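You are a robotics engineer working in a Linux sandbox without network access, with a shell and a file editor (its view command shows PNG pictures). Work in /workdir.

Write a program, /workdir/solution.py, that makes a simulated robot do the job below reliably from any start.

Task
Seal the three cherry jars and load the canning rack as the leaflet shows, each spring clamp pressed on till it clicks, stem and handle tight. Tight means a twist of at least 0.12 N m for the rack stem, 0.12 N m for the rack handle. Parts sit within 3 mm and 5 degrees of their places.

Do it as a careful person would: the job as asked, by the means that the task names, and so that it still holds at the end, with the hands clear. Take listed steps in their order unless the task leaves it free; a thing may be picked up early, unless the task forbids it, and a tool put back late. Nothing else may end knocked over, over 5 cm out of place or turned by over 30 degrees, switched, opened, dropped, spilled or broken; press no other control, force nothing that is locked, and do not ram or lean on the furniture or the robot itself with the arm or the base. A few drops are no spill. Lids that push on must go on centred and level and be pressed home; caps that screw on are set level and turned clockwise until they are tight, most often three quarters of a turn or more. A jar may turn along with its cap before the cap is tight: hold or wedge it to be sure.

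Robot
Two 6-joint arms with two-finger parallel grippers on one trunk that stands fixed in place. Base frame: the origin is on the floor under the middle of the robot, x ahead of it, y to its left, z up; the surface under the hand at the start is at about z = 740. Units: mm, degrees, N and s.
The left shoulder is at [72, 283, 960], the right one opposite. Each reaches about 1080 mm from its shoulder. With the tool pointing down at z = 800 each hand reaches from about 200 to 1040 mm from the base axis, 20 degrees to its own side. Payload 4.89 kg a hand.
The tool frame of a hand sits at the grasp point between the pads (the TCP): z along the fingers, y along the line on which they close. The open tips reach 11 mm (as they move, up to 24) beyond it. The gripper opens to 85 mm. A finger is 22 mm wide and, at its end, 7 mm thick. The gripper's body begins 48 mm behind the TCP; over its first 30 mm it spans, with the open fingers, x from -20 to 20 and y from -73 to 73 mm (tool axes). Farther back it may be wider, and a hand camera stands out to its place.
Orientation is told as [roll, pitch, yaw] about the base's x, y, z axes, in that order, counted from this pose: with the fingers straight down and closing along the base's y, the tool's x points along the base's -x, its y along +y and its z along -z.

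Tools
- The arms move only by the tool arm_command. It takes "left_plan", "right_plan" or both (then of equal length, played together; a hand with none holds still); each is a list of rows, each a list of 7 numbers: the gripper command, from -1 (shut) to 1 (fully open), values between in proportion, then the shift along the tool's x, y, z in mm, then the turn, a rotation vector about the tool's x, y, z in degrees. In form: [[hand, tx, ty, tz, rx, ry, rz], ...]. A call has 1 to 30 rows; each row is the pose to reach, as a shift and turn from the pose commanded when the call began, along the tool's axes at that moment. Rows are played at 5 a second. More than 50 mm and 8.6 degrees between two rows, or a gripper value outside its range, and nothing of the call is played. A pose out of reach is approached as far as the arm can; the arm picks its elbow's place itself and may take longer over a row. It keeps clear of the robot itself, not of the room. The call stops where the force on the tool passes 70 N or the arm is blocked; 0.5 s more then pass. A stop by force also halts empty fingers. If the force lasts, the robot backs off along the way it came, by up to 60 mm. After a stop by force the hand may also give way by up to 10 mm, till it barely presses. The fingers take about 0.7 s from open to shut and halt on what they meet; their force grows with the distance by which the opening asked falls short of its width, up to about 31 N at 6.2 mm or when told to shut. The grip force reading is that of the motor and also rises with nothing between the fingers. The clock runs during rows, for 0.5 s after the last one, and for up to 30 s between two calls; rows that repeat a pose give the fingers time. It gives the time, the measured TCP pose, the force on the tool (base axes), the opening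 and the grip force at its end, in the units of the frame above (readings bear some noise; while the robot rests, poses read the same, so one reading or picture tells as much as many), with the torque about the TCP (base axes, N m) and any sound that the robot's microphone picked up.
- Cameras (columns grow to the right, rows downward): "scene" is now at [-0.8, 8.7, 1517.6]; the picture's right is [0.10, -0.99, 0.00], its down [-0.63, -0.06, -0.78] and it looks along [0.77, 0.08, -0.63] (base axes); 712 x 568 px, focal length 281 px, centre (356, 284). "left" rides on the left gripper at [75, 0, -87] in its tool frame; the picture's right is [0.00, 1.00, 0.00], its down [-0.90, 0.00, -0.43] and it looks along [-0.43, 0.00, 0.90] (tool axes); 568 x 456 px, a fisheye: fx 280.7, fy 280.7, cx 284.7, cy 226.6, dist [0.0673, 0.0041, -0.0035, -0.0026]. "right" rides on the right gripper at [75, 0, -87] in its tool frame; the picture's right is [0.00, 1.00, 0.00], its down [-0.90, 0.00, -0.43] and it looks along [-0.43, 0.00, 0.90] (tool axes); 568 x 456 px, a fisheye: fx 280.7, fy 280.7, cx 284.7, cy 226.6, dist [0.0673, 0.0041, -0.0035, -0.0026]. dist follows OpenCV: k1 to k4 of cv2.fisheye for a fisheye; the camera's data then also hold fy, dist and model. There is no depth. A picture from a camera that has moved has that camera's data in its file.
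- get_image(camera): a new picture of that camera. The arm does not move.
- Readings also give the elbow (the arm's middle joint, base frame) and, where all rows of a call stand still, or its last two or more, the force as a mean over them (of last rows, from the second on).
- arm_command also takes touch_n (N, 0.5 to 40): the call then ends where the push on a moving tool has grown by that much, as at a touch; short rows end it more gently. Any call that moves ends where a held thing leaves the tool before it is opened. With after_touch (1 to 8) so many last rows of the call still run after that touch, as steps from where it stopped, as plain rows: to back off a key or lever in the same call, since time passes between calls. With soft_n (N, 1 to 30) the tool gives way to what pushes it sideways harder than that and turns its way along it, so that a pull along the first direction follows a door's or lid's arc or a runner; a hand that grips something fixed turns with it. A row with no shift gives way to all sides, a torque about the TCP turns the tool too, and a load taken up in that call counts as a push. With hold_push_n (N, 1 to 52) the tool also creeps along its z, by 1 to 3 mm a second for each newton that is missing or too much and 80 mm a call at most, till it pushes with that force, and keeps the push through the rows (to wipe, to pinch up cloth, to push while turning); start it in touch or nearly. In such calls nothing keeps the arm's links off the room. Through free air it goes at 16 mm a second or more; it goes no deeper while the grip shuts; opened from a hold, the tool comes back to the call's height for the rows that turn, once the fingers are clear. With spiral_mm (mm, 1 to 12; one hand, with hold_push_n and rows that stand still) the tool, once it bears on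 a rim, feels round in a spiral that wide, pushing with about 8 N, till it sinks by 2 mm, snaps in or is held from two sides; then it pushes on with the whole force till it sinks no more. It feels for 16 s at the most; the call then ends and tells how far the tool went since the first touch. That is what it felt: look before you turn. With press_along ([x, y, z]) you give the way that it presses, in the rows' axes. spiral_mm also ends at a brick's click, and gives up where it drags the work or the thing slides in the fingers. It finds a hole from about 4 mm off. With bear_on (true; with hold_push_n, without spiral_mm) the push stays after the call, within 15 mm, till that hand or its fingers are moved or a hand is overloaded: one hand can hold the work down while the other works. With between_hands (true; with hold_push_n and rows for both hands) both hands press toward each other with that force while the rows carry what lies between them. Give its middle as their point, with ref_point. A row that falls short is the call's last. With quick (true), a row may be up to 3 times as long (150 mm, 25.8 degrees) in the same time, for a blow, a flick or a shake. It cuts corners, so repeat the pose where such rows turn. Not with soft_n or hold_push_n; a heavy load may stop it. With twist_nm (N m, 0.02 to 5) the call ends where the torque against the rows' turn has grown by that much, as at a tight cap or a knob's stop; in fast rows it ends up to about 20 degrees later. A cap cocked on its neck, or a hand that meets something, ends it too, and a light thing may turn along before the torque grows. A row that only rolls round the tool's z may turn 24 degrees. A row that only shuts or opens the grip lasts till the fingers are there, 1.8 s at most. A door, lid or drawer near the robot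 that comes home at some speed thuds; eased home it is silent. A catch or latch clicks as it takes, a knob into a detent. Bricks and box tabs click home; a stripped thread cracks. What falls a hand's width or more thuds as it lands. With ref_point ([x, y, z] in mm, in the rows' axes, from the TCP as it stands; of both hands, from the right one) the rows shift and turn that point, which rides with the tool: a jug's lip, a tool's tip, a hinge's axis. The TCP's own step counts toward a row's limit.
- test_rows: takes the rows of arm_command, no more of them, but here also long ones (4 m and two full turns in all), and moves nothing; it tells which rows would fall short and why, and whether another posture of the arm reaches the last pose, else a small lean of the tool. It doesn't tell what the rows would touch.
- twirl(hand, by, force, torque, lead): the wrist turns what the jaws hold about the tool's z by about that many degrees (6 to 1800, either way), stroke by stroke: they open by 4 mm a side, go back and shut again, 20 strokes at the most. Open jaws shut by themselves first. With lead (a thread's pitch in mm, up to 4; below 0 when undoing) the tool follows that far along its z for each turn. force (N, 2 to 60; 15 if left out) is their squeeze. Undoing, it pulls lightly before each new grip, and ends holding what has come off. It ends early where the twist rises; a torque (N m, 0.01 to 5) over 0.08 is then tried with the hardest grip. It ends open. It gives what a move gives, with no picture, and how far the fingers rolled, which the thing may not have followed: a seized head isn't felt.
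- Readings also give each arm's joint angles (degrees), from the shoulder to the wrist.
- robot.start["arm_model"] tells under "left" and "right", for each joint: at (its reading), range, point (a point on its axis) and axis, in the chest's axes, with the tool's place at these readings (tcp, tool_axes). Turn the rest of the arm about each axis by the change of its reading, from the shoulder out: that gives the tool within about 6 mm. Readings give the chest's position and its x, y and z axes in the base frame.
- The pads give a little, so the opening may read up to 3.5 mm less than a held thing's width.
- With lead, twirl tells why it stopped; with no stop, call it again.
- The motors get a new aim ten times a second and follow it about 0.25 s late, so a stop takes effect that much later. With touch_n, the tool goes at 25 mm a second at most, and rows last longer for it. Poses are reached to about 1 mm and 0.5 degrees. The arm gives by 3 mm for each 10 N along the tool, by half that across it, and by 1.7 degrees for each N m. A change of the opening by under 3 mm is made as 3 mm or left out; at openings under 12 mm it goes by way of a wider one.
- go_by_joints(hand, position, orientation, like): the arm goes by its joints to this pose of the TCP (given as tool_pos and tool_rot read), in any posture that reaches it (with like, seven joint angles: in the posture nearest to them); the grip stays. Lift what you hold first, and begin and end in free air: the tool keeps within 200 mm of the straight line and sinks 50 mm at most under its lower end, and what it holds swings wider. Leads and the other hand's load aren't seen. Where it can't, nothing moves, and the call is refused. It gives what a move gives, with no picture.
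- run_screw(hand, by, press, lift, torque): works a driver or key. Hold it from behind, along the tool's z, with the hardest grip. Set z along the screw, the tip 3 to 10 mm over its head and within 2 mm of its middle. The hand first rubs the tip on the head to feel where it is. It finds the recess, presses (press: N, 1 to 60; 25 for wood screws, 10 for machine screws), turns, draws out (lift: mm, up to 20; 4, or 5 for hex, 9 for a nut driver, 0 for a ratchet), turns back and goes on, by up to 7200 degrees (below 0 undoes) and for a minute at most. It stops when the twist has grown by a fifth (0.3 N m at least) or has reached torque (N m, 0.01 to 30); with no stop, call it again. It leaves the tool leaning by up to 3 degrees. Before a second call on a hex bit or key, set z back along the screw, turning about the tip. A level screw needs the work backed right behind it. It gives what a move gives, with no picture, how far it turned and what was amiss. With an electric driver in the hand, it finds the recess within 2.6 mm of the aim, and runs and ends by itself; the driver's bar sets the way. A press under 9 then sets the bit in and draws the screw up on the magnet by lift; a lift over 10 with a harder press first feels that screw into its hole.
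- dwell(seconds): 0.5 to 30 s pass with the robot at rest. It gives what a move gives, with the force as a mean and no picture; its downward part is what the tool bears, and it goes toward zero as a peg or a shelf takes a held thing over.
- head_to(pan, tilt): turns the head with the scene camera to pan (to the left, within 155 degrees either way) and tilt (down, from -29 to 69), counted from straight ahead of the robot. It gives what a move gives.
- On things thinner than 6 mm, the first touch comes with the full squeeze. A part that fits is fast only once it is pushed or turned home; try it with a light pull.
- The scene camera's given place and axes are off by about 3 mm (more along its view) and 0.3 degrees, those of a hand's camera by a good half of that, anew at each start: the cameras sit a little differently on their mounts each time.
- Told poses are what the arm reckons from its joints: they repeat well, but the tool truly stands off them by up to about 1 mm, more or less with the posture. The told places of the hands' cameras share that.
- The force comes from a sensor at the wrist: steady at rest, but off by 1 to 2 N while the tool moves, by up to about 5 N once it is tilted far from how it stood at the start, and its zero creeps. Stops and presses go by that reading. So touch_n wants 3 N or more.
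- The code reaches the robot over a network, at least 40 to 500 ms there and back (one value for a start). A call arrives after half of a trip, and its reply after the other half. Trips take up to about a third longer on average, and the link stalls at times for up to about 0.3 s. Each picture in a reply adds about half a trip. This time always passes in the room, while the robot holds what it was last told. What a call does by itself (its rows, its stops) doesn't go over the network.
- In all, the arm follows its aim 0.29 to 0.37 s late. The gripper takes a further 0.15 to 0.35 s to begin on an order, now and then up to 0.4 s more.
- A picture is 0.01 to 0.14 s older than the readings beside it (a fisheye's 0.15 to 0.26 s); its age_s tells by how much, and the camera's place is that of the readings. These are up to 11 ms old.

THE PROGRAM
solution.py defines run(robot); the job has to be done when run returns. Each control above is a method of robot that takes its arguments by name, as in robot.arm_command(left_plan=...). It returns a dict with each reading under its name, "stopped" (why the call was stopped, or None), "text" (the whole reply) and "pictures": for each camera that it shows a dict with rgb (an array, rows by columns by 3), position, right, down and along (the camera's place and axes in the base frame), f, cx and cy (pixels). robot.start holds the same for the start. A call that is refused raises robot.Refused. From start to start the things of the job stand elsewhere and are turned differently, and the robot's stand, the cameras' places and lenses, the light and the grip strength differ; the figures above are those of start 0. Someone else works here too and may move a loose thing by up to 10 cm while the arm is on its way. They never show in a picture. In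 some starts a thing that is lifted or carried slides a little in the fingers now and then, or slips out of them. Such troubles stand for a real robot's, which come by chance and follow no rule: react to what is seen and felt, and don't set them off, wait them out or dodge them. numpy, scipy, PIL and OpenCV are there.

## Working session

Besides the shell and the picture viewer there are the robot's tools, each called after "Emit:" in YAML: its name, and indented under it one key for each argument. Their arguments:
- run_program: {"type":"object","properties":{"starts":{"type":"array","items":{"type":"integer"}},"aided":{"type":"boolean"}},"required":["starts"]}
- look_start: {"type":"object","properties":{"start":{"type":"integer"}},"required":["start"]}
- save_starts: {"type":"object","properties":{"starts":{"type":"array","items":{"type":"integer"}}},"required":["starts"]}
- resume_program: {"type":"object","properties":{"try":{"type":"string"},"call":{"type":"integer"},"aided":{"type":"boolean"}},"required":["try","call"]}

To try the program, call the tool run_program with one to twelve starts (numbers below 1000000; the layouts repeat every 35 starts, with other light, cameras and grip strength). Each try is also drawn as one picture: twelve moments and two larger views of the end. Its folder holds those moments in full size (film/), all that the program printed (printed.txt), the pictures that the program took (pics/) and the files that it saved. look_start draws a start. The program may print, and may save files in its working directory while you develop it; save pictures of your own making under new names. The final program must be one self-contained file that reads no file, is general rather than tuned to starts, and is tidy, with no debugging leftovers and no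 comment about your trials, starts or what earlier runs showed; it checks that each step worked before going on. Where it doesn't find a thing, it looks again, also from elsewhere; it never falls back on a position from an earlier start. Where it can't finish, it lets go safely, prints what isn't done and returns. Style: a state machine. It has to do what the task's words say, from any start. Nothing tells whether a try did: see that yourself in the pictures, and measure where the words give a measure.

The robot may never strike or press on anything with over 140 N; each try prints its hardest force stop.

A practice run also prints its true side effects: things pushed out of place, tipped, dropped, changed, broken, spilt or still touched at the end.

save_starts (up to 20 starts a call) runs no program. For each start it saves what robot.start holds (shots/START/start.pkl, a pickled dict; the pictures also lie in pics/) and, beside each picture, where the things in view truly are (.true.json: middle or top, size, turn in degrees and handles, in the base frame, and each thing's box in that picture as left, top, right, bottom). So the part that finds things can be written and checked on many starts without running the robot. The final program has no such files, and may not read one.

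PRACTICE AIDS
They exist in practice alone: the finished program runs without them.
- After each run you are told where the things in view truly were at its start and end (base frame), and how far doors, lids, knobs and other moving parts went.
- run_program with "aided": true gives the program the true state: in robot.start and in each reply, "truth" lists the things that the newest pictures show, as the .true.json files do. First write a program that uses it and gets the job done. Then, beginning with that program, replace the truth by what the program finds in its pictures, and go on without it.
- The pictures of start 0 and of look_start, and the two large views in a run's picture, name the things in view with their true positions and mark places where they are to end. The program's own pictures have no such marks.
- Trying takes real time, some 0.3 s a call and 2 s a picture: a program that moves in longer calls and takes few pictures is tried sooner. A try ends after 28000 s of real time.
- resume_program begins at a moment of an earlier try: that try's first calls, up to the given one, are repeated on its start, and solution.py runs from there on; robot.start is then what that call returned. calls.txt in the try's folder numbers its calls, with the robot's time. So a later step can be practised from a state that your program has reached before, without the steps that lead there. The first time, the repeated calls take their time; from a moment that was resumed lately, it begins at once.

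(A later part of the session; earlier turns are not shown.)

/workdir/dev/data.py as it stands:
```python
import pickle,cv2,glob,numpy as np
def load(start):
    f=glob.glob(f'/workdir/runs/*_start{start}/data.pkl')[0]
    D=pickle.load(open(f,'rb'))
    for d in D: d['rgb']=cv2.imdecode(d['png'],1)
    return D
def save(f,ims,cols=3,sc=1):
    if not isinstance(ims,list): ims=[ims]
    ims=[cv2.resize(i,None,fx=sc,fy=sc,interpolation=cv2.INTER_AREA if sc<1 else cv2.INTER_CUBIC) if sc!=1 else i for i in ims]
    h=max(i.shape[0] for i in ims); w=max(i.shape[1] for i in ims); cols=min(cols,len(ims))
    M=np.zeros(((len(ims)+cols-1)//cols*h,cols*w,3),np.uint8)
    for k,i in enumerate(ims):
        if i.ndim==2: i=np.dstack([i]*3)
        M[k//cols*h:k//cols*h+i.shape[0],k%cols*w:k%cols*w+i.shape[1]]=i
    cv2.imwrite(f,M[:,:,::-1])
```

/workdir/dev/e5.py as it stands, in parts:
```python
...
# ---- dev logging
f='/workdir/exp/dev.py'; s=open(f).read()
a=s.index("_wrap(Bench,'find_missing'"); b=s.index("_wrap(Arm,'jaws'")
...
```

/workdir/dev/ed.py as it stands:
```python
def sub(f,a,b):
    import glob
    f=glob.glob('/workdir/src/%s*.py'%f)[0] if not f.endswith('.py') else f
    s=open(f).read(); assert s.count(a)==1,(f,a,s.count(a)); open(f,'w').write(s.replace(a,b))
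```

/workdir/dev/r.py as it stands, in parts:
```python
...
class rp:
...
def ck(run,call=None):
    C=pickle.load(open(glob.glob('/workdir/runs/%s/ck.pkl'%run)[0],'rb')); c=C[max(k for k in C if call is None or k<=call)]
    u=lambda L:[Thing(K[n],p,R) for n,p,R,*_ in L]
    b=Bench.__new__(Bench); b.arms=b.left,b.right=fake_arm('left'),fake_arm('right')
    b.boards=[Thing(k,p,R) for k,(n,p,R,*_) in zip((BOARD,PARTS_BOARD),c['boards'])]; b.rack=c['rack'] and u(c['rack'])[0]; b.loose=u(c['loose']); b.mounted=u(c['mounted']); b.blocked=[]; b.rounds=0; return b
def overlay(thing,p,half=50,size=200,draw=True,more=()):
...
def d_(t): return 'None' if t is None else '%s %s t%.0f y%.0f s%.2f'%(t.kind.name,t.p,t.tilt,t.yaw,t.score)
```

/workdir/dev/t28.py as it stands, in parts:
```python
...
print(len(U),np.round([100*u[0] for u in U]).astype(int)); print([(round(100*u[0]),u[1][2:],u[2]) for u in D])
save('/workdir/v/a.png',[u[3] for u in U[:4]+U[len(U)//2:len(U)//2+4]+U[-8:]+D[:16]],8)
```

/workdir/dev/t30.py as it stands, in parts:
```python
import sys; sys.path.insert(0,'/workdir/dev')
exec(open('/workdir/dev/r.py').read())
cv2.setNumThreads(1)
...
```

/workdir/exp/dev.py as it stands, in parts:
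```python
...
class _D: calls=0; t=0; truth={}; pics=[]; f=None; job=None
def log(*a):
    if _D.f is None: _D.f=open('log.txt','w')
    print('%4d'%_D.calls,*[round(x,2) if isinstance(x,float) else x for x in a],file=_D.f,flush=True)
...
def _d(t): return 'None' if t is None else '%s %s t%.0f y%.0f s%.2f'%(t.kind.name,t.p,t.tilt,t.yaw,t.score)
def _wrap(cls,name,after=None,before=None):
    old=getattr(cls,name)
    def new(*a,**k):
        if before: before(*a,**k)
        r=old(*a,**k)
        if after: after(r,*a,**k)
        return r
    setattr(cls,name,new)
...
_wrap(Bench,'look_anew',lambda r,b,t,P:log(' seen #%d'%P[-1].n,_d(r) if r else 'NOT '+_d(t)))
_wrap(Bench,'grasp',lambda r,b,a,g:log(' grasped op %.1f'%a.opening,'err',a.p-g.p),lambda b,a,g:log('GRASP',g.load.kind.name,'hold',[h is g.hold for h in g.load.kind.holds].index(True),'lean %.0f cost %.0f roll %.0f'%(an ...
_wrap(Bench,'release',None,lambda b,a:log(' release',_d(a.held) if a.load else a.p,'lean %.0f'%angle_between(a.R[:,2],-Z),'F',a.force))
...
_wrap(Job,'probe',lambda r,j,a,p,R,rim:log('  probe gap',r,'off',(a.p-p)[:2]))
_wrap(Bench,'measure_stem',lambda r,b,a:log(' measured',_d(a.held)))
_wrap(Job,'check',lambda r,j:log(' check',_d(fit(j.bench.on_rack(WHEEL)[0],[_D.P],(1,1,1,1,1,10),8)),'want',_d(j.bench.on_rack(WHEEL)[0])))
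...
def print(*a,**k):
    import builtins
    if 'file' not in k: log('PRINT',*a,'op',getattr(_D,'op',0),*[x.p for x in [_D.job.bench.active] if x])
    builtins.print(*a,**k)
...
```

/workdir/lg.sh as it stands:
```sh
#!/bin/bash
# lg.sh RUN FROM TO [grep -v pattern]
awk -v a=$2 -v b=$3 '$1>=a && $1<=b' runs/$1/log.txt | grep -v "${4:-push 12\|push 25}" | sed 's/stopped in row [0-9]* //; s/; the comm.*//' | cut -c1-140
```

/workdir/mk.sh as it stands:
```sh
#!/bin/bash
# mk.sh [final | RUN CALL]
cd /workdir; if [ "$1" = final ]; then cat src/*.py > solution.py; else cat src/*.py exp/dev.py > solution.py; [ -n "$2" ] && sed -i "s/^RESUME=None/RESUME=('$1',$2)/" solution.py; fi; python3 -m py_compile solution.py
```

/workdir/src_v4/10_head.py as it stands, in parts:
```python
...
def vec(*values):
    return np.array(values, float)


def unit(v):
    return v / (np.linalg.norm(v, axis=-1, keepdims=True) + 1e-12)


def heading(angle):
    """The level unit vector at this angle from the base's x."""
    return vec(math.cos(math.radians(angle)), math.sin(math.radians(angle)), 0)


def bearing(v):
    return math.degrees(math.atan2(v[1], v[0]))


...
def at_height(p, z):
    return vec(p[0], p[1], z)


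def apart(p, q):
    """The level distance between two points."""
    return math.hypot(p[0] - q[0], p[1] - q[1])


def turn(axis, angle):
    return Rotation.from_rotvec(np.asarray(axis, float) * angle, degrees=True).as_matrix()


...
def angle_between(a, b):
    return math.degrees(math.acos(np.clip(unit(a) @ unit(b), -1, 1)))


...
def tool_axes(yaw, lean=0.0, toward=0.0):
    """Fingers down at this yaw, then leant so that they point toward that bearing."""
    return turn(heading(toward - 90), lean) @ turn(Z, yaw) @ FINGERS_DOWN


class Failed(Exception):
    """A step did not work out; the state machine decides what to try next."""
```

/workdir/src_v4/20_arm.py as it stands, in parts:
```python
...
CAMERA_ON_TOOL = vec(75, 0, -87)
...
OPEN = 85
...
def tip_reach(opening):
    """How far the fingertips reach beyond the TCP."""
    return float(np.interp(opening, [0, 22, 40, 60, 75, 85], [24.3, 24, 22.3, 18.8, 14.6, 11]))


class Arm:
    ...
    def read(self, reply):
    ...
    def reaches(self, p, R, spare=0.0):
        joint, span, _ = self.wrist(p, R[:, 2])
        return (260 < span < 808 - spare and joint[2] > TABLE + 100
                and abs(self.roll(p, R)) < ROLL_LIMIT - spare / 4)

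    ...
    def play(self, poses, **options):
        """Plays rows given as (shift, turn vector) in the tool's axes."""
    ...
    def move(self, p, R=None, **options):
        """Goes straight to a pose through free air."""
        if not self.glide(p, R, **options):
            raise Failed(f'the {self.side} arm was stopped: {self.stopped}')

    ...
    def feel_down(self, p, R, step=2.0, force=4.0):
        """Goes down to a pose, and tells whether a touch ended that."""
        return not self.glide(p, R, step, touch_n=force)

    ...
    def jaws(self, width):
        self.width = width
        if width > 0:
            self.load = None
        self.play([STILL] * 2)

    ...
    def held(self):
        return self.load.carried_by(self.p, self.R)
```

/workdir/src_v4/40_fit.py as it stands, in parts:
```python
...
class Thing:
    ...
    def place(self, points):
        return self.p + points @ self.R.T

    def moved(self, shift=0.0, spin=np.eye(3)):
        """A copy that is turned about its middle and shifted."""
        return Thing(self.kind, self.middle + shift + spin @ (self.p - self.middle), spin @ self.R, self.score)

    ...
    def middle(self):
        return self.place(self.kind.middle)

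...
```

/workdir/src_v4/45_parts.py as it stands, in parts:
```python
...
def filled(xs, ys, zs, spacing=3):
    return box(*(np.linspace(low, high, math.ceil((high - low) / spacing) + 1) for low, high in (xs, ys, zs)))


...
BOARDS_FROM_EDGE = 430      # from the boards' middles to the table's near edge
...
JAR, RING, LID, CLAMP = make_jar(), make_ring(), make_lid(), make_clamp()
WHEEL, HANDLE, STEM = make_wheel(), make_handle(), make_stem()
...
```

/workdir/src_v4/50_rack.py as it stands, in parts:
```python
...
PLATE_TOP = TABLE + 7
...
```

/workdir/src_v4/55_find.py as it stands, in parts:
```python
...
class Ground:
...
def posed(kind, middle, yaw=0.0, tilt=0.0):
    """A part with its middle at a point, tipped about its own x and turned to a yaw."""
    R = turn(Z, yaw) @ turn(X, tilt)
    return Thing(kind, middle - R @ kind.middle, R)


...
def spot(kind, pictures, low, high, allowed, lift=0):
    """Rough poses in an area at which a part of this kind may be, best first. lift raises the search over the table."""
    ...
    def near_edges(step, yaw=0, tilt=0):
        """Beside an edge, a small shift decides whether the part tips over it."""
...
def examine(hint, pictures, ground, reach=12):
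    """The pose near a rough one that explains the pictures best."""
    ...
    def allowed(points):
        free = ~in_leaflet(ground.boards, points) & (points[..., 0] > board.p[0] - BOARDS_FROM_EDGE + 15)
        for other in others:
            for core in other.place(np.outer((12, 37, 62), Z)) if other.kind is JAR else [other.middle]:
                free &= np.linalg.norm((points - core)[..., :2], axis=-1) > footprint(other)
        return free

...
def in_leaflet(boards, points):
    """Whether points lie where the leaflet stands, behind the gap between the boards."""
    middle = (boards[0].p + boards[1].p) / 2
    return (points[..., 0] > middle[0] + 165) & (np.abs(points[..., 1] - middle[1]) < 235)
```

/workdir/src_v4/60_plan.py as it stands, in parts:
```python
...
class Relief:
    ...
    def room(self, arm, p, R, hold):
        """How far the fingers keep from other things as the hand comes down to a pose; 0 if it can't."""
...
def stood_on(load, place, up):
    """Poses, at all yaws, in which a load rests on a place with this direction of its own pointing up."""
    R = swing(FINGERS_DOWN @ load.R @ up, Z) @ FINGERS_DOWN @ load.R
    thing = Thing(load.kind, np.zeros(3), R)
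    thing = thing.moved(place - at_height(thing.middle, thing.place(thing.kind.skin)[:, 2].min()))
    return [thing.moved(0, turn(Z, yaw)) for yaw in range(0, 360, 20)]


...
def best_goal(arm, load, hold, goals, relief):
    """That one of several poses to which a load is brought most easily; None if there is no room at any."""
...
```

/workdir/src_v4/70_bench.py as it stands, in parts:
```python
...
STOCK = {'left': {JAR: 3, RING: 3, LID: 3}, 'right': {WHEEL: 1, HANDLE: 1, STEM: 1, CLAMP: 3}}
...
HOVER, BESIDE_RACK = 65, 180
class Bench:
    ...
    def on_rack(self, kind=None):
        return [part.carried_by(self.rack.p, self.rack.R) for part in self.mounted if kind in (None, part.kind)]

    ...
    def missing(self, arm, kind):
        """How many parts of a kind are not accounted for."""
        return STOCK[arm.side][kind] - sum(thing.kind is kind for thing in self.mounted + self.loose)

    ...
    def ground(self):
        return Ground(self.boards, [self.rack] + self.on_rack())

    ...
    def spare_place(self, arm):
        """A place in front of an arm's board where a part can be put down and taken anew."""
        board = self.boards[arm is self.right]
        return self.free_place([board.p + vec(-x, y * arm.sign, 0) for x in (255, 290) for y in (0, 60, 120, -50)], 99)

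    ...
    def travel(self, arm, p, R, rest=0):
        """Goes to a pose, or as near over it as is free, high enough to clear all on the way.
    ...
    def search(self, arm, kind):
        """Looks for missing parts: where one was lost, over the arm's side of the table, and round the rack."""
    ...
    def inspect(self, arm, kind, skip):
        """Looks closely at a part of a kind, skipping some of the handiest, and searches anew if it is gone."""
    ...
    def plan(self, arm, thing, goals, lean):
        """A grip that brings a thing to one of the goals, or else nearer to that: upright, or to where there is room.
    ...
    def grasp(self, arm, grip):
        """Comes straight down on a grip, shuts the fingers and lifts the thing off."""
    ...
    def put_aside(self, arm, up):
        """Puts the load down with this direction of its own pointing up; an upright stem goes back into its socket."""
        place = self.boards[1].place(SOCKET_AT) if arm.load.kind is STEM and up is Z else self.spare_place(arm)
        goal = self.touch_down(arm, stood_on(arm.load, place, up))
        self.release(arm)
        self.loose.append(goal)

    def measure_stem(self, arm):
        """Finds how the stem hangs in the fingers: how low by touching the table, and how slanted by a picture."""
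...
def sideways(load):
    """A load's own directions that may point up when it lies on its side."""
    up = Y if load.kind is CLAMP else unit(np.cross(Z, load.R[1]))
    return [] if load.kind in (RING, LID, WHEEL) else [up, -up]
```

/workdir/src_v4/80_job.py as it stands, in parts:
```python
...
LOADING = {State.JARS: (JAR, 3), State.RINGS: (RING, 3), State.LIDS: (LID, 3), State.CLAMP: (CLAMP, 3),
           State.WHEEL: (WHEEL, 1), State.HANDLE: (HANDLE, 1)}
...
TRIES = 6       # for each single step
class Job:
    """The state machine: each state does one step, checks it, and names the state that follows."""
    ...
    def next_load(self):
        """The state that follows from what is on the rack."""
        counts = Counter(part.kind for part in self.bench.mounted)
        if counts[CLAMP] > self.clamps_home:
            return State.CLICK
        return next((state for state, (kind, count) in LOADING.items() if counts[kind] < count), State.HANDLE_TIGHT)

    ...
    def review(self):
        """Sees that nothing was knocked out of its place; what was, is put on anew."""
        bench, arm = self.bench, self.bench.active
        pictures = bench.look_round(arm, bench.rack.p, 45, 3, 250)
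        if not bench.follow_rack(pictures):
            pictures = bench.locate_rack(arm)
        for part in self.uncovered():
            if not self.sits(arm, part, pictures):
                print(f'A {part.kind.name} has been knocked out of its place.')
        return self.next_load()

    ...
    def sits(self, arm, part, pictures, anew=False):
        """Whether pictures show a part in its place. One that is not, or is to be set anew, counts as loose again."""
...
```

```bash
cd /workdir/dev; cat >> ed.py <<'EOF'
def cut(f,a,b,new):
    import glob
    f=glob.glob('/workdir/src/%s*.py'%f)[0]; s=open(f).read(); assert s.count(a)==1,a
    i=s.index(a); j=s.index(b,i); open(f,'w').write(s[:i]+new+s[j:])
EOF
cat > e7.py <<'EOF'
from ed import sub,cut
# ---- scores as multiples of the least that a real part reaches
sub('40','''    least_score: float = 0.3
''','''    least: tuple = (0.2,)       # the share of its contours that a real part shows at least: standing, and lying if that differs
''')
sub('40','''    """How much of the thing's contours the pictures show where they should be, from 0 to 1."""''',
'''    """How well the pictures show the thing's contours where they should be; a real part scores 1 or more."""''')
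sub('40','''    return float(total / count)''','''    return float(total / count / thing.kind.least[-1 if thing.lies else 0])''')
sub('40','''    @property
    def yaw(self):''','''    @property
    def lies(self):
        return 45 < self.tilt < 135

    @property
    def yaw(self):''')
sub('40','''@dataclass
class Hold:''','''@dataclass(eq=False)
class Hold:''')
sub('45','35 * Z, holds, 0.3)','35 * Z, holds, (0.3,))')
sub('45','1 * Z, holds, 0.35)','1 * Z, holds, (0.35,))')
sub('45','6 * Z, holds, 0.35,','6 * Z, holds, (0.35,),')
sub('45','21 * Z, holds, 0.34)','21 * Z, holds, (0.47, 0.34))')
sub('45','lean=20)], 0.45)','lean=20)], (0.45,))')
sub('45','(9.5, 6))], 0.39)','(9.5, 6))], (0.39,))')
sub('45','58 * Z, holds, 0.4)','58 * Z, holds, (0.4,))')
sub('55','for board in boards) < 0.2:','for board in boards) < 1:')
sub('55','thing.score > kind.least_score + 0.15]','thing.score > 1.4]')
sub('55','thing.score > 0.9 * kind.least_score and','thing.score > 0.9 and')
sub('70','if thing.score > kind.least_score]','if thing.score > 1]')
sub('70','seen.score < kind.least_score:','seen.score < 1:')
sub('70','< 0.85 * thing.kind.least_score:','< 0.85:')
sub('80','< 0.85 * part.kind.least_score:','< 0.85:')
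sub('55','    if 45 < hint.tilt < 135:','    if hint.lies:')
sub('55','        if hint.tilt > 45:','        if hint.lies:')
sub('55','hint.kind is JAR and best.tilt > 45:','hint.kind is JAR and best.lies:')
# ---- table limits, hints on the jars
sub('55','''        free = ~in_leaflet(ground.boards, points) & (points[..., 0] > board.p[0] - BOARDS_FROM_EDGE + 15)
''','''        free = on_table(ground.boards, points)
''')
cut('55','def in_leaflet(','\n\n\n# -' if 0 else '< 235)\n','''def on_table(boards, points):
    """Whether points lie over the table, but not where the leaflet stands behind the gap between the boards."""
    x, y, _ = np.moveaxis(points - (boards[0].p + boards[1].p) / 2, -1, 0)
    return (x > 15 - BOARDS_FROM_EDGE) & (np.abs(y) < HALF_TABLE - 20) & ((x < 165) | (np.abs(y) > 235))
@@''')
sub('55','@@< 235)\n','')
sub('45','''BOARDS_FROM_EDGE = 430      # from the boards' middles to the table's near edge
''','''BOARDS_FROM_EDGE, HALF_TABLE = 430, 587     # from between the boards to the table's near edge, and to its sides
''')
sub('55','''        hints += spot(kind, pictures, rack.p - 130, rack.p + 130, allowed, lift=75)[:5]
''','''        hints += spot(kind, pictures, rack.p - 130, rack.p + 130, allowed, lift=75)[:5]
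        on_jars = [jar.p + 76 * Z for jar in ground.fixtures if jar.kind is JAR and kind in (RING, LID, CLAMP)]
        hints += [posed(kind, point, rack.yaw + 90) for point in on_jars if allowed(point)]
''')
# ---- grips
sub('60','''    return np.vstack([links, links * (1, -1, 1), filled((-20, 20), (-73, 73), (-78, -48), 12),
''','''    knuckles = 64 + 9 * opening / OPEN
    return np.vstack([links, links * (1, -1, 1), filled((-20, 20), (-knuckles, knuckles), (-78, -48), 12),
''')
sub('60','''                    past = (depth - 11 * abs(math.sin(math.radians(lean)))) / -down[2]
                    p = point + (past - tip_reach(hold.width)) * down
''','''                    p = tips_for(point, down, depth) - tip_reach(hold.width) * down
''')
sub('60','''def grips(arm''','''def tips_for(point, down, depth):
    """Where the middle of the fingertips is when their lowest edge is at a depth below a point between the pads."""
    sine, cosine = math.hypot(*down[:2]), -down[2]
    past = (depth - 11 * sine) / cosine
    forward = max(0, 0.6 * depth * cosine - past) / sine if sine > 0.4 else 0
    return point + past * down + forward * unit(at_height(down, 0))


def grips(arm''')
sub('45','''             *(Hold((0, 0, z), 60, across=(X,), **lying) for z in (25, 33)),
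''','''             Hold((0, 0, 24), 60, across=(X,), **lying),
             Hold((0, 0, 33), 60, across=(X,), lean=12, **lying),
''')
sub('45','for angle in (180, 90, -90))]','for angle in range(60, 301, 30))]')
sub('45','''    holds = [Hold((0, 0, 6), 56, (3.5, 1.5), gap=6, lean=20)]
''','''    holds = [Hold((0, 0, 6), 56, (3.5, 1.5), gap=6, lean=20), Hold((0, 0, 6), 56, (3, 1.5), gap=6, mounts=False)]
''')
sub('55','''        return near_edges(6)
    if kind is WHEEL''','''        return near_edges(6, tilt=180 if hint.tilt > 135 else 0)
    if kind is WHEEL''')
cut('70','''        place = self.spare_place(arm)
        for upright in''','''        raise Failed(f'there is no room to take the {thing''','''        place = self.spare_place(arm)
        detour = 60 if thing.middle[0] > place[0] + 60 else 1000    # a part that lies in the open gains nothing by one
        ways = [(grip, up) for grip in options for up in sideways(grip.load) + [Z] * (thing.kind is not STEM)]
        leans = [angle_between(grip.load.R @ up, -Z) for grip, up in ways]
        costs = [grip.cost + 25 * self.misgrips[grip.hold] + detour * (up is not Z) for grip, up in ways]
        for k in np.argsort(np.add(costs, np.divide(leans, 2))):
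            grip, up = ways[k]
            if leans[k] < 58 and best_goal(arm, grip.load, grip.hold, stood_on(grip.load, place, up), relief):
                return grip, up
''')
sub('70','''        self.grasp(arm, grip)
        return up
''','''        try:
            self.grasp(arm, grip)
        except Failed:
            self.misgrips[grip.hold] += 1
            raise
        return up

    def drag_out(self, arm, thing):
        """Draws a part out from between the jars, under the tips of the shut fingers."""
        relief, skin = self.relief(without=thing), thing.place(thing.kind.skin)
        outward = unit(at_height(thing.middle - self.rack.p, 0))
        spots = sorted(skin, key=lambda spot: 0.15 * apart(spot, thing.middle + 8 * outward) - spot[2])[:120:4]
        turns = [tool_axes(bearing(outward) + yaw, lean, bearing(-outward)) for lean in (22, 30, 14, 38) for yaw in (0, 180)]
        poses = ((spot - 11 * unit(R[:, 0] * -R[2, 0]) - tip_reach(0) * R[:, 2], R) for spot in spots for R in turns)
        p, R = next((pose for pose in poses if relief.room(arm, *pose, SHUT)), (None, None))
        if p is None:
            raise Failed(f'there is no room to reach the {thing.kind.name}')
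        way = outward * max(25, 112 - apart(thing.middle, self.rack.p))
        arm.jaws(0)
        self.travel(arm, p + HOVER * Z, R)
        if arm.feel_down(p + 10 * Z, R, 5, 5) or not arm.feel_down(p - 6 * Z, R):
            raise Failed(f'the fingers do not find the {thing.kind.name}')
        arm.play([(share * way @ R, np.zeros(3)) for share in np.arange(1, 21) / 20], hold_push_n=5)
        arm.move(arm.p + HOVER * Z, step=12)
        self.loose[self.loose.index(thing)] = thing.moved(way)
''')
sub('70','''HOVER, BESIDE_RACK = 65, 180
''','''HOVER, BESIDE_RACK = 65, 180
SHUT = Hold((0, 0, 0), 0, (), gap=0)
''')
sub('70','''            thing, pictures = self.inspect(arm, kind, skip)
            try:
''','''            thing, pictures = self.inspect(arm, kind, skip)
            skip = 0
            between_jars = apart(thing.middle, self.rack.p) < 125 and thing.middle[2] < PLATE_TOP + 30
            if between_jars and not grips(arm, thing, self.relief(without=thing)):
                self.drag_out(arm, thing)
                continue
            try:
''')
sub('70','''            self.put_aside(arm, up)
            skip = 0
''','''            self.put_aside(arm, up)
''')
sub('70','''        self.blocked = []       # places where something was in the way of putting a part down
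''','''        self.misgrips = Counter()
        self.blocked = []       # places where something was in the way of putting a part down
''')
cut('70','def sideways(load):','@@@' if 0 else "[up, -up]\n",'''def sideways(load):
    """A load's own directions that may point up when it is put on its side; a lid so that it then topples upright."""
    across = Y if load.kind is CLAMP else unit(np.cross(Z, load.R[1]))
    ups = [unit(way + 0.33 * Z) if load.kind is LID else way for way in (across, -across)]
    return [] if load.kind in (RING, WHEEL) else @@''')
sub('70','@@[up, -up]','ups')
# ---- doorstep
sub('70','''        seeing = (Q for Q in turned if angle_between(at_height(Q[:, 0], 0), inward) < 118)
        R = next((Q for Q in seeing if arm.reaches(at_height(beside, p[2]), Q, 6)), R)
''','''        q = at_height(beside, p[2])
        R = next((Q for Q in turned if in_view(q, Q, self.rack.p - 60 * inward) and arm.reaches(q, Q, 6)), R)
''')
sub('60','''def view_pose(''','''def in_view(p, R, point):
    """Whether the hand's camera, at a pose of the tool, has a point well within its picture and clear of the fingers."""
    x, y, z = (point - p) @ R - CAMERA_ON_TOOL
    ahead, aside = math.degrees(math.atan2(x, z)), abs(math.degrees(math.atan2(y, math.hypot(x, z))))
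    return -38 < ahead < 13 and aside < 42


def view_pose(''')
# ---- job
sub('80','''        ups = [Z] + sideways(arm.load)
''','''        ups = [Z, -Z] + sideways(arm.load)
''')
sub('80','''        """Sees that nothing was knocked out of its place; what was, is put on anew."""
        bench, arm = self.bench, self.bench.active
''','''        """Finds what was lost, and sees that nothing was knocked out of its place; what was, is put on anew."""
        bench, arm = self.bench, self.bench.active
        for kind in STOCK[arm.side]:
            if arm.lost is not None and bench.missing(arm, kind) and LOADING.get(self.next_load(), [None])[0] is kind:
                bench.search(arm, kind)
''')
sub('80','''            if not self.sits(arm, part, pictures):
                print(''','''            hidden = any(apart(part.middle, thing.middle) < 35 for thing in bench.loose)
            if not hidden and not self.sits(arm, part, pictures):
                print(''')
sub('80','''                bench.measure_stem(arm)
        raise''','''                bench.measure_stem(arm)
        if kind is LID:     # it looks the same either way up, but stands too high when it is upside down
            arm.load = arm.load.moved(0, turn(Y, 180))
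        raise''')
sub('80','''        if fitting.peg and np.ptp''','''        if (fitting.peg or goal.kind is LID) and np.ptp''')
EOF
python3 e7.py && cd .. && ./mk.sh && ./lg.sh 029_start101 545 610 'push ' | cut -c1-110; python3 - <<'EOF'
import pickle,glob
for r in ('029_start97','029_start98','029_start100','026_start70','026_start75','026_start77'):
    c=pickle.load(open('/workdir/runs/%s/ck.pkl'%r,'rb')); c=c[max(c)]; print(r,[b[1].round() for b in c['boards']])
EOF
```

```text
 549 find #113-116 lid 1 67@658,149,750
 553  seen #118 lid [657.9 148.9 744.9] t10 y5 s0.82
 560  seen #120 lid [657.9 149.2 745. ] t10 y6 s0.79
 565  seen #121 lid [657.8 149.1 745.1] t10 y5 s0.75
 565 GRASP lid hold 0 lean 6 cost 11 roll 111
 570  grasped op 55.7 err [-0.3  0.  29.7]
 574   touch [569.3 353.7 740.5] short 12.6
 574  release lid [569.3 353.7 740.5] t0 y27 s0.00 lean 4 F [1.1 0.9 0.5]
 580  seen #122 lid [568.9 353.4 740. ] t0 y28 s0.83
 583  seen #123 lid [568.8 353.4 740. ] t0 y28 s0.76
 583 GRASP lid hold 0 lean 0 cost 8 roll 98
 588  grasped op 55.7 err [-0.2  0.1 30.1]
 593 INSERT #125 lid [574.6 105.1 815. ] t0 y17 s0.00 jar [0.4 0.7]
 605   touch [574.9 105.4 820.2] short 10.2
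 605   probe gap 5.2 off [0.3 0.4]
029_start97 [array([874., 305., 740.]), array([ 872., -284.,  740.])]
029_start98 [array([822., 354., 740.]), array([ 824., -237.,  740.])]
029_start100 [array([821., 355., 740.]), array([ 821., -235.,  739.])]
026_start70 [array([875., 306., 740.]), array([ 867., -284.,  740.])]
026_start75 [array([876., 404., 740.]), array([ 874., -185.,  740.])]
026_start77 [array([824., 355., 740.]), array([ 807., -221.,  740.])]
```

```bash
cd /workdir/dev; cat > e8.py <<'EOF'
from ed import sub,cut
cut('80','''        for kind in STOCK[arm.side]:
''','''        pictures = bench.look_round''','''        kind, _ = LOADING.get(self.next_load(), (None, 0))
        if kind in STOCK[arm.side] and bench.missing(arm, kind):
            bench.search(arm, kind)
''')
sub('/workdir/dev/r.py',"b.blocked=[];","b.blocked=[]; b.misgrips=Counter();")
sub('/workdir/exp/dev.py',"_wrap(Bench,'measure_stem'","_wrap(Bench,'drag_out',lambda r,b,a,t:log(' dragged',a.p),lambda b,a,t:log('DRAG',_d(t)))\n_wrap(Bench,'measure_stem'")
EOF
python3 e8.py; cat > ../exp/x_niche.py <<'EOF'

# practice only: lets go of small parts over the gaps between the jars, to exercise the recovery
import builtins as _bi
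_rng=np.random.default_rng(int(abs(_tm.time()*1e6))%2**31); TRIES=4
_aim0=Job.aim; _done=set()
def _aim1(self,a,kind,pictures):
    g=_aim0(self,a,kind,pictures); b=self.bench; key=kind,len(b.on_rack(kind))
    if kind in (RING,LID,CLAMP) and key not in _done:
        _done.add(key)
        q=b.rack.p+_rng.uniform(50,75)*heading(bearing(g.p-b.rack.p)+_rng.choice([-1,1])*_rng.uniform(35,60))
        b.travel(a,a.p+at_height(q-a.held.middle,0),a.R); log('DROP',_d(a.held),'rack',b.rack.p[:2],b.rack.yaw)
        a.lost=a.held.middle; a.jaws(min(85,a.opening+8)); raise Failed('dropped '+kind.name)
    return g
Job.aim=_aim1
def print(*a,**k):
    if 'file' in k or 'Not done' in a[0]: _bi.print(*a,**k)
    if 'file' not in k: log('PRINT',*a,'op',getattr(_D,'op',0),*[x.p for x in [_D.job.bench.active] if x])
EOF
cat > t32.py <<'EOF'
exec(open('r.py').read())
# planner on the ring in the niche and on the hooked clamp
b=ck('029_start97',450); P=rp('029_start97')
r=examine(posed(RING,vec(691.6,60.5,754),153),[P[103],P[105]],b.ground()); print(d_(r))
b.left.p=vec(700,100,850)
t=time.time(); G=grips(b.left,r,b.relief(without=r)); print(len(G),[(RING.holds.index(g.hold),round(g.cost)) for g in G[:6]],time.time()-t)
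b=ck('029_start98',800); P=rp('029_start98')
for ns,h in (((167,168),posed(CLAMP,vec(820,-206,755),-29,90)),((209,210),posed(CLAMP,vec(814,-198,755),-38,90))):
    c=examine(h,[P[n] for n in ns],b.ground()); print(d_(c))
    b.loose=[t for t in b.loose if apart(t.middle,c.middle)>30]+[c]
    goals=[Thing(CLAMP,at_height(b.rack.p,804),b.rack.R)]
    for k in range(4):
        t=time.time(); g,up=b.plan(b.right,c,goals,21); print(' hold',CLAMP.holds.index(g.hold),'lean %.0f cost %.0f'%(angle_between(g.R[:,2],-Z),g.cost),up,'%.1fs'%(time.time()-t)); b.misgrips[g.hold]+=1
    b.misgrips.clear()
EOF
python3 t32.py; grep '==' ../runs/029_start98/log.txt | tr '\n' ' '
```

```text
ring [691.6  60.5 753.2] t13 y153 s1.97
8 [(6, 50), (6, 50), (7, 64), (7, 66), (6, 67), (6, 67)] 0.14632105827331543
clamp [ 828.3 -191.1  755. ] t90 y-30 s1.45
 hold 3 lean 0 cost 33 [0. 1. 0.] 0.4s
 hold 7 lean 0 cost 37 [0. 1. 0.] 0.4s
 hold 9 lean 0 cost 45 [0. 1. 0.] 0.4s
 hold 3 lean 0 cost 33 [0. 1. 0.] 0.4s
clamp [ 827.3 -182.2  755. ] t90 y-38 s1.63
 hold 9 lean 0 cost 49 [0. 1. 0.] 0.4s
 hold 7 lean 0 cost 67 [0. 1. 0.] 0.4s
 hold 9 lean 0 cost 49 [0. 1. 0.] 0.4s
 hold 7 lean 0 cost 67 [0. 1. 0.] 0.4s
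   0 == SURVEY t 0   44 == RACK t 55   60 == RACK t 114   62 == CAMERAS t 116   89 == STEM t 174  106 == STEM t 203  143 == STEM t 268  205 == STEM_TIGHT t 369  256 == JARS t 495  301 == JARS t 574  373 == JARS t 688  409 == JARS t 744  472 == RINGS t 847  514 == RINGS t 907  555 == RINGS t 970  598 == LIDS t 1042  618 == REVIEW t 1078  626 == LIDS t 1087  679 == LIDS t 1160  731 == LIDS t 1241  773 == CLAMP t 1299  793 == REVIEW t 1340  800 == CLAMP t 1349  829 == REVIEW t 1401  837 == CLAMP t 1411  889 == REVIEW t 1509  897 == CLAMP t 1520  953 == CLICK t 1615  959 == CLAMP t 1628  977 == REVIEW t 1660  985 == CLAMP t 1671 1027 == REVIEW t 1746 1035 == CLAMP t 1758 1063 == REVIEW t 1818 1071 == CLAMP t 1828 1107 == REVIEW t 1895 
```

```bash
cd /workdir; ./mk.sh 029_start98 472 && cat exp/x_niche.py >> solution.py; python3 -m py_compile solution.py
```

```text
(no output)
```

Emit:
resume_program:
  try: "029_start98"
  call: 472
  aided: true

```text
start 98: the program ran to its end; ended at 2029 s after 823 calls; force stops 0; side effects: none; picture: runs/030_start98/film.png
truly, at the start (base frame, mm): canning rack middle [800.0, 79.0, 752.0], turned -90.0 degrees; cherry jar middle [655.0, 460.0, 781.0], turned -130.0 degrees; rubber ring middle [721.0, 355.0, 757.0], turned 180.0 degrees; glass lid middle [725.0, 267.0, 753.0], turned -90.0 degrees; cherry jar middle [851.0, 502.0, 781.0], turned 126.0 degrees; rubber ring middle [821.0, 355.0, 757.0], turned 180.0 degrees; glass lid middle [800.0, 240.0, 753.0], turned -93.0 degrees; cherry jar middle [990.0, 448.0, 782.0], turned 152.0 degrees; rubber ring middle [921.0, 355.0, 757.0], turned 180.0 degrees; glass lid middle [925.0, 267.0, 753.0], turned -90.0 degrees; retainer wheel middle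 [734.0, -308.0, 754.0], turned 68.0 degrees; spring clamp middle [704.0, -104.0, 752.0], turned -175.0 degrees; spring clamp middle [820.0, -206.0, 755.0], turned 150.0 degrees; spring clamp middle [927.0, -240.0, 755.0], turned 54.0 degrees; rack stem middle [925.0, -160.0, 802.0], turned -90.0 degrees; rack handle middle [930.0, -333.0, 764.0], turned -30.0 degrees
truly, at the end (base frame, mm): canning rack middle [602.0, 68.0, 752.0], turned -150.0 degrees; cherry jar middle [575.0, 116.0, 784.0], turned -158.0 degrees; rubber ring middle [574.0, 120.0, 814.0], turned 118.0 degrees; glass lid middle [567.0, 354.0, 745.0], turned -81.0 degrees; cherry jar middle [574.0, 20.0, 784.0], turned 80.0 degrees; rubber ring middle [661.0, 68.0, 814.0], turned 0.0 degrees; glass lid middle [800.0, 240.0, 753.0], turned -93.0 degrees; cherry jar middle [657.0, 68.0, 784.0], turned 125.0 degrees; rubber ring middle [572.0, 17.0, 814.0], turned -120.0 degrees; glass lid middle [735.0, 87.0, 745.0], turned 86.0 degrees; retainer wheel middle [734.0, -308.0, 754.0], turned 68.0 degrees; spring clamp middle [704.0, -104.0, 752.0], turned -175.0 degrees; spring clamp middle [820.0, -206.0, 755.0], turned 150.0 degrees; spring clamp middle [927.0, -240.0, 755.0], turned 54.0 degrees; rack stem middle [602.0, 68.0, 806.0], turned -100.0 degrees; rack handle middle [930.0, -333.0, 764.0], turned -30.0 degrees
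Not done: putting the lids on, setting the clamps on, pressing the clamps home, putting the wheel on, setting the handle on, screwing the handle tight, checking the loaded rack
```

```bash
cd /workdir; ./lg.sh 030_start98 470 1400 'push \|probe\|touch\|review.*OK\|==' | cut -c1-135
```

```text
 478  seen #1 ring [725.1 355.7 756. ] t0 y180 s1.71
 481  seen #2 ring [724.9 355.7 756. ] t0 y180 s1.80
 481 GRASP ring hold 0 lean 0 cost 20 roll 7
 486  grasped op 9.9 err [ 0.8 -0.2 29.6]
 492 DROP ring [535.8  81.1 838.2] t0 y122 s0.00 rack [604.3  57.6] 121.42
 493 PRINT While laying the rings on: dropped ring. op 9.9 [512.6 118.4 859.1]
 505 find #5-8 ring 1 206@497,52,745
 512  seen #10 ring [497.9  52.  744.7] t10 y106 s2.18
 519  seen #12 ring [497.7  52.1 744.7] t10 y106 s2.14
 524  seen #13 ring [497.7  52.3 744.7] t10 y106 s1.98
 524 GRASP ring hold 0 lean 12 cost 56 roll 55
 528   STOP (left hand): the held thing left the tool
 528 PRINT While laying the rings on: the fingers did not close on the ring. op 0.0 [483.1 100.6 765.5]
 540 find #14-17 ring 1 217@497,51,745
 545  seen #19 ring [497.2  51.5 744.7] t10 y112 s2.23
 551  seen #21 ring [497.3  51.7 744.7] t10 y112 s2.10
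 555  seen #22 ring [497.2  51.8 744.7] t10 y112 s2.01
 555 GRASP ring hold 0 lean 6 cost 37 roll 46
 561  grasped op 9.9 err [-0.1  0.5 26.5]
 564 INSERT #23 ring [576.4 104.1 813. ] t0 y121 s0.00 jar [ 0.2 -0.7]
 573  release ring [576.3 104.4 813.2] t0 y121 s0.00 lean 3 F [0.3 0.5 1.1]
 579  confirm #25 ring OK seated 2.08 [-0.1 -0.1 -1. ] free 2.17 [-0.1 -0.2 -1.3] t2 dyaw -1 rack [604.3  57.5] 121
 587  seen #27 ring [824.8 355.7 756. ] t0 y180 s1.93
 590  seen #28 ring [824.8 355.7 756. ] t0 y-180 s1.92
 590 GRASP ring hold 0 lean 0 cost 20 roll 5
 595  grasped op 9.9 err [ 0.4 -0.3 29.9]
 605 DROP ring [553.5  35.2 839.1] t0 y-119 s0.00 rack [604.4  57.6] 121.43
 606 PRINT While laying the rings on: dropped ring. op 9.9 [532.7  -2.5 860.3]
 619 find #31-34 ring 1 222@535,48,747
 627  seen #36 ring [535.5  48.  745.6] t1 y-138 s2.23
 639  seen #41 ring [535.5  48.  745.6] t1 y-138 s2.15
 644  seen #42 NOT ring [535.5  48.  745.6] t1 y-138 s2.15
 648  seen #43 ring [532.7  60.7 747. ] t0 y-140 s1.45
 653  seen #44 ring [534.5  62.6 743.9] t2 y-140 s1.37
 653 GRASP ring hold 0 lean 12 cost 31 roll -73
 659  grasped op 9.9 err [-0.   0.2 26.2]
 663  locate with load
 671 INSERT #47 ring [574.9  22.3 813. ] t0 y-120 s0.00 jar [-0.  -0.1]
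 679  insert FAILED
 680  locate with load
 688 INSERT #49 ring [573.5  21.4 813. ] t0 y-120 s0.00 jar [-0.1  1.4]
 701  insert FAILED
 702 PRINT While laying the rings on: the ring does not go into its place. op 9.9 [549.2 -21.4 869.1]
 707  release ring [567.4 354.1 740.2] t0 y-80 s0.00 lean 11 F [-0.1  1.   0.8]
 723  seen #54 ring [567.5 352.1 740. ] t0 y-80 s2.02
 726  seen #55 ring [567.5 352.  740. ] t0 y-80 s2.12
 726 GRASP ring hold 0 lean 0 cost 16 roll -97
 730 PRINT While laying the rings on: the fingers did not close on the ring. op 0.0 [575.4 309.2 763.9]
 740 find #56-59 ring 1 207@589,417,740
 744  seen #61 ring [589. 417. 740.] t0 y-80 s2.04
 757  seen #66 ring [924.9 355.5 756. ] t0 y-180 s1.80
 760  seen #67 ring [924.7 355.5 756. ] t0 y-180 s1.86
 760 GRASP ring hold 0 lean 0 cost 20 roll 5
 765  grasped op 9.9 err [-0.1 -0.4 30.2]
 772 INSERT #69 ring [573.3  20.6 813. ] t0 y-120 s0.00 jar [-0.7  2.1]
 785  release ring [573.9  20.8 813. ] t0 y-120 s0.00 lean 0 F [0.5 0.6 1.3]
 791  confirm #71 ring OK seated 1.97 [ 0.7  0.8 -0.4] free 2.01 [ 0.7  0.8 -0.6] t1 dyaw -0 rack [602.1  68.7] 120
 798  seen #73 ring [589.  417.2 740. ] t0 y-80 s2.01
 801  seen #74 ring [589.1 417.1 740. ] t0 y-80 s2.09
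 801 GRASP ring hold 0 lean 0 cost 16 roll -90
 807  grasped op 9.9 err [-0.1  0.2 28.6]
 818 DROP ring [639.8  18.  839.3] t0 y-0 s0.00 rack [601.7  68.9] 119.85
 819 PRINT While laying the rings on: dropped ring. op 9.9 [683.1  18.  863.6]
 833 find #77-80 ring 1 202@641,18,754
 838  seen #82 ring [641.3  18.3 753.1] t13 y17 s2.18
 850  seen #87 ring [641.3  18.5 753.1] t13 y17 s2.09
 855  seen #88 ring [641.3  18.5 753. ] t13 y17 s2.03
 855 GRASP ring hold 9 lean 6 cost 73 roll 105
 860  grasped op 8.0 err [-0.5  0.3 22.9]
 865  release ring [567.1 354.8 743.2] t0 y51 s0.00 lean 5 F [0.3 0.1 2.1]
 871  seen #89 ring [567.9 354.4 740. ] t0 y50 s2.16
 874  seen #90 ring [568.  354.5 740. ] t0 y49 s2.08
 874 GRASP ring hold 0 lean 0 cost 16 roll 142
 888  grasped op 9.9 err [ 0.  -0.4 28.8]
 895 INSERT #92 ring [657.3  68.4 813. ] t0 y-0 s0.00 jar [-1.  -1.1]
 908  release ring [657.4  68.1 812.8] t0 y-0 s0.00 lean 0 F [0.5 0.4 1.2]
 914  confirm #94 ring OK seated 1.99 [-0.4 -0.1 -1. ] free 2.08 [-0.4 -0.1 -1.4] t2 dyaw 0 rack [601.9  69.1] 120
 922  seen #96 lid [725.1 267.5 748. ] t0 y-5 s1.93
 925  seen #97 lid [725.  267.6 748. ] t0 y-8 s2.08
 925 GRASP lid hold 0 lean 0 cost 8 roll 163
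 940  grasped op 55.7 err [-0.6 -0.6 29.8]
 943  doorstep NOT seen #98
 943  locate with load
 952 DROP lid [540.3  83.2 838.5] t0 y90 s0.00 rack [601.8  69. ] 119.87
 953 PRINT While putting the lids on: dropped lid. op 55.7 [540.6  82.4 860.9]
 968 find #101-104 lid 1 198@500,47,751
 973  seen #106 lid [502.   47.4 745.2] t11 y2 s2.10
 985  seen #111 lid [501.9  47.5 745.4] t11 y-7 s2.17
 990  seen #112 lid [502.2  47.7 745.3] t11 y-3 s2.13
 990 GRASP lid hold 0 lean 6 cost 11 roll -38
 995  grasped op 55.7 err [-0.2  0.3 29.8]
1000  release lid [567.2 353.8 740.6] t0 y27 s0.00 lean 6 F [0.5 0.7 1.9]
1006  seen #113 lid [566.8 353.9 740. ] t0 y24 s1.53
1009  seen #114 lid [567.1 354.  740. ] t0 y6 s1.70
1009 GRASP lid hold 0 lean 0 cost 8 roll -22
1014  grasped op 54.7 err [-0.3  0.  30.7]
1020 INSERT #116 lid [575.3 116.4 815. ] t0 y-30 s0.00 jar [ 0.3 -0.6]
1047  insert FAILED
1048  locate with load
1054 INSERT #118 lid [575.4 116.5 815. ] t0 y-30 s0.00 jar [ 0.5 -0.8]
1197  insert FAILED
1198 PRINT While putting the lids on: the lid does not go into its place. op 54.7 [572.4 118.2 878.2]
1203  release lid [567.9 353.9 751.8] t180 y-136 s0.00 lean 0 F [0.8 0.3 1.7]
1219  seen #123 lid [924.9 267.5 748. ] t0 y1 s1.94
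1222  seen #124 lid [924.9 267.7 748. ] t0 y1 s1.92
1222 GRASP lid hold 0 lean 0 cost 8 roll -16
1237  grasped op 55.0 err [-0.6  0.4 29.8]
1242   HEARD : thud
1242   STOP (left hand): the held thing left the tool
1242 PRINT While putting the lids on: the lid slipped out of the fingers. op 55.0 [747.6 161.6 894. ]
1253 find #126-129 lid 1 150@734,87,746
1257  seen #131 lid [734.8  87.7 740. ] t0 y-1 s1.66
1271  seen #136 lid [567.2 354.4 751. ] t180 y-2 s1.80
1271 PRINT While putting the lids on: there is no room to take the lid. op 55.0 [617.6 338.7 816.6]
1281 find #137-140 lid 1 184@567,354,746
1285  seen #142 lid [567.2 354.4 740. ] t0 y-0 s1.78
1293 PRINT Not done: putting the lids on, setting the clamps on, pressing the clamps home, putting the wheel on, setting the handle on,
1295 END t 2029 pics 146 cpu 91
```

```bash
cd /workdir/dev; ls -la --time-style=full-iso ../runs/030_start98 | cut -c30-; sed -n '165,180p' ../runs/030_start98/calls.txt | cut -c1-200; cat > t33.py <<'EOF'
exec(open('r.py').read())
P=rp('030_start98')
for n in (40,41,42,43,98,136):
    p=P[n]; print(n,p.call,p.tool_p,'yaw %.0f lean %.0f'%(bearing(-p.tool_R[:,0]),angle_between(p.tool_R[:,2],-Z)),p.arm.opening,[(t['name'][:9],t['centre'],t['tilt']) for t in p.truth if 'canning' in t['name'] or n==136 and 'lid' in t['name']])
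save('/workdir/v/a.png',[cv2.resize(P[n].rgb,(426,342)) for n in (41,42,43,98)],2)
b=ck('030_start98',1265); lid=Thing(LID,vec(567.2,354.4,751),turn(X,180)); b.loose=[t for t in b.loose if apart(t.middle,lid.middle)>30]+[lid]
rel=b.relief(without=lid); G=grips(b.left,lid,rel); place=b.spare_place(b.left); print(place)
print(Counter((LID.holds.index(g.hold),round(angle_between(g.R[:,2],-Z))) for g in G))
for g in G:
    for up in sideways(g.load):
        l=angle_between(g.load.R@up,-Z)
        if l<66: print(round(angle_between(g.R[:,2],-Z)),round(bearing(g.R[:,2])),round(l),bool(best_goal(b.left,g.load,g.hold,stood_on(g.load,place,up),rel)),end=' | ')
EOF
python3 t33.py
```

```text
 4096 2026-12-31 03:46:42.561762032 +0000 .
 4096 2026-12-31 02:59:17.321642025 +0000 ..
31445 1970-01-01 00:00:00.000000000 +0000 calls.txt
16026 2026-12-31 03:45:01.975073267 +0000 ck.pkl
 4096 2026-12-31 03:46:42.249762019 +0000 film
12978 1970-01-01 00:00:00.000000000 +0000 film.png
11931 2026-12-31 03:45:42.049759480 +0000 log.txt
12288 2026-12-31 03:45:35.776979084 +0000 pics
56720 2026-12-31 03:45:42.089759482 +0000 pics.pkl
  177 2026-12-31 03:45:37.105759271 +0000 printed.txt
05091 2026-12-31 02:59:17.328282984 +0000 solution.py
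165 303.8 s arm_command
166 305.9 s arm_command
167 307.7 s arm_command
168 309.6 s arm_command
169 310.9 s arm_command
170 315.9 s arm_command
171 318.0 s arm_command
172 319.0 s arm_command
173 320.5 s arm_command
174 320.7 s get_image
175 322.0 s arm_command
176 326.9 s arm_command
177 332.0 s arm_command
178 334.3 s arm_command
179 334.6 s get_image
180 335.9 s arm_command
40 637 [639.3  86.6 868.6] yaw 41 lean 0 84.8 [('canning r', [604.0, 57.0, 752.0], 0)]
41 639 [583.8  66.8 847.1] yaw 21 lean 0 84.8 [('canning r', [604.0, 57.0, 752.0], 0)]
42 644 [501.3  17.  837.6] yaw 42 lean 6 22.4 [('canning r', [602.0, 68.0, 752.0], 0)]
43 648 [584.4  67.4 848. ] yaw 22 lean 0 85.1 [('canning r', [602.0, 68.0, 752.0], 0)]
98 943 [696.  223.1 861.5] yaw -72 lean 0 55.7 [('canning r', [602.0, 68.0, 752.0], 0)]
136 1271 [617.6 338.7 816.6] yaw -16 lean 0 84.8 [('canning r', [602.0, 68.0, 752.0], 0), ('glass lid', [567.0, 354.0, 745.0], 180), ('glass lid', [800.0, 240.0, 753.0], 0), ('glass lid', [735.0, 87.0, 745.0], 180)]
[532.1 474.  740. ]
Counter({(0, 6): 44, (0, 12): 44, (1, 6): 44, (1, 12): 44, (0, 20): 44, (1, 20): 44, (1, 28): 44, (1, 35): 44, (1, 45): 37, (0, 0): 22, (1, 0): 22, (1, 55): 18})
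45 -105 63 False | 45 -120 63 False | 45 45 63 False | 45 30 63 False | 45 -135 63 False | 45 -90 63 False | 45 -150 63 False | 45 60 63 False | 45 -165 63 False | 45 -75 63 False | 45 180 63 False | 45 165 63 False | 45 75 63 False | 45 -60 63 False | 45 150 63 False | 45 135 63 False | 45 90 63 False | 45 -45 63 False | 45 120 63 False | 45 105 63 False | 45 105 63 False | 45 120 63 False | 45 -45 63 False | 45 90 63 False | 45 -60 63 False | 45 75 63 False | 45 -75 63 False | 45 60 63 False | 45 -90 63 False | 55 -105 53 False | 45 45 63 False | 45 -105 63 False | 55 -90 53 False | 55 -120 53 False | 45 -120 63 False | 55 -135 53 False | 45 30 63 False | 55 -75 53 False | 55 -150 53 False | 55 -165 53 False | 55 180 53 False | 55 165 53 False | 55 -60 53 False | 55 150 53 False | 55 135 53 False | 55 120 53 False | 55 105 53 False | 55 90 53 False | 55 75 53 False | 55 60 53 False | 45 135 63 False | 45 150 63 False | 45 -135 63 False | 45 -150 63 False | 55 45 53 False | 
```

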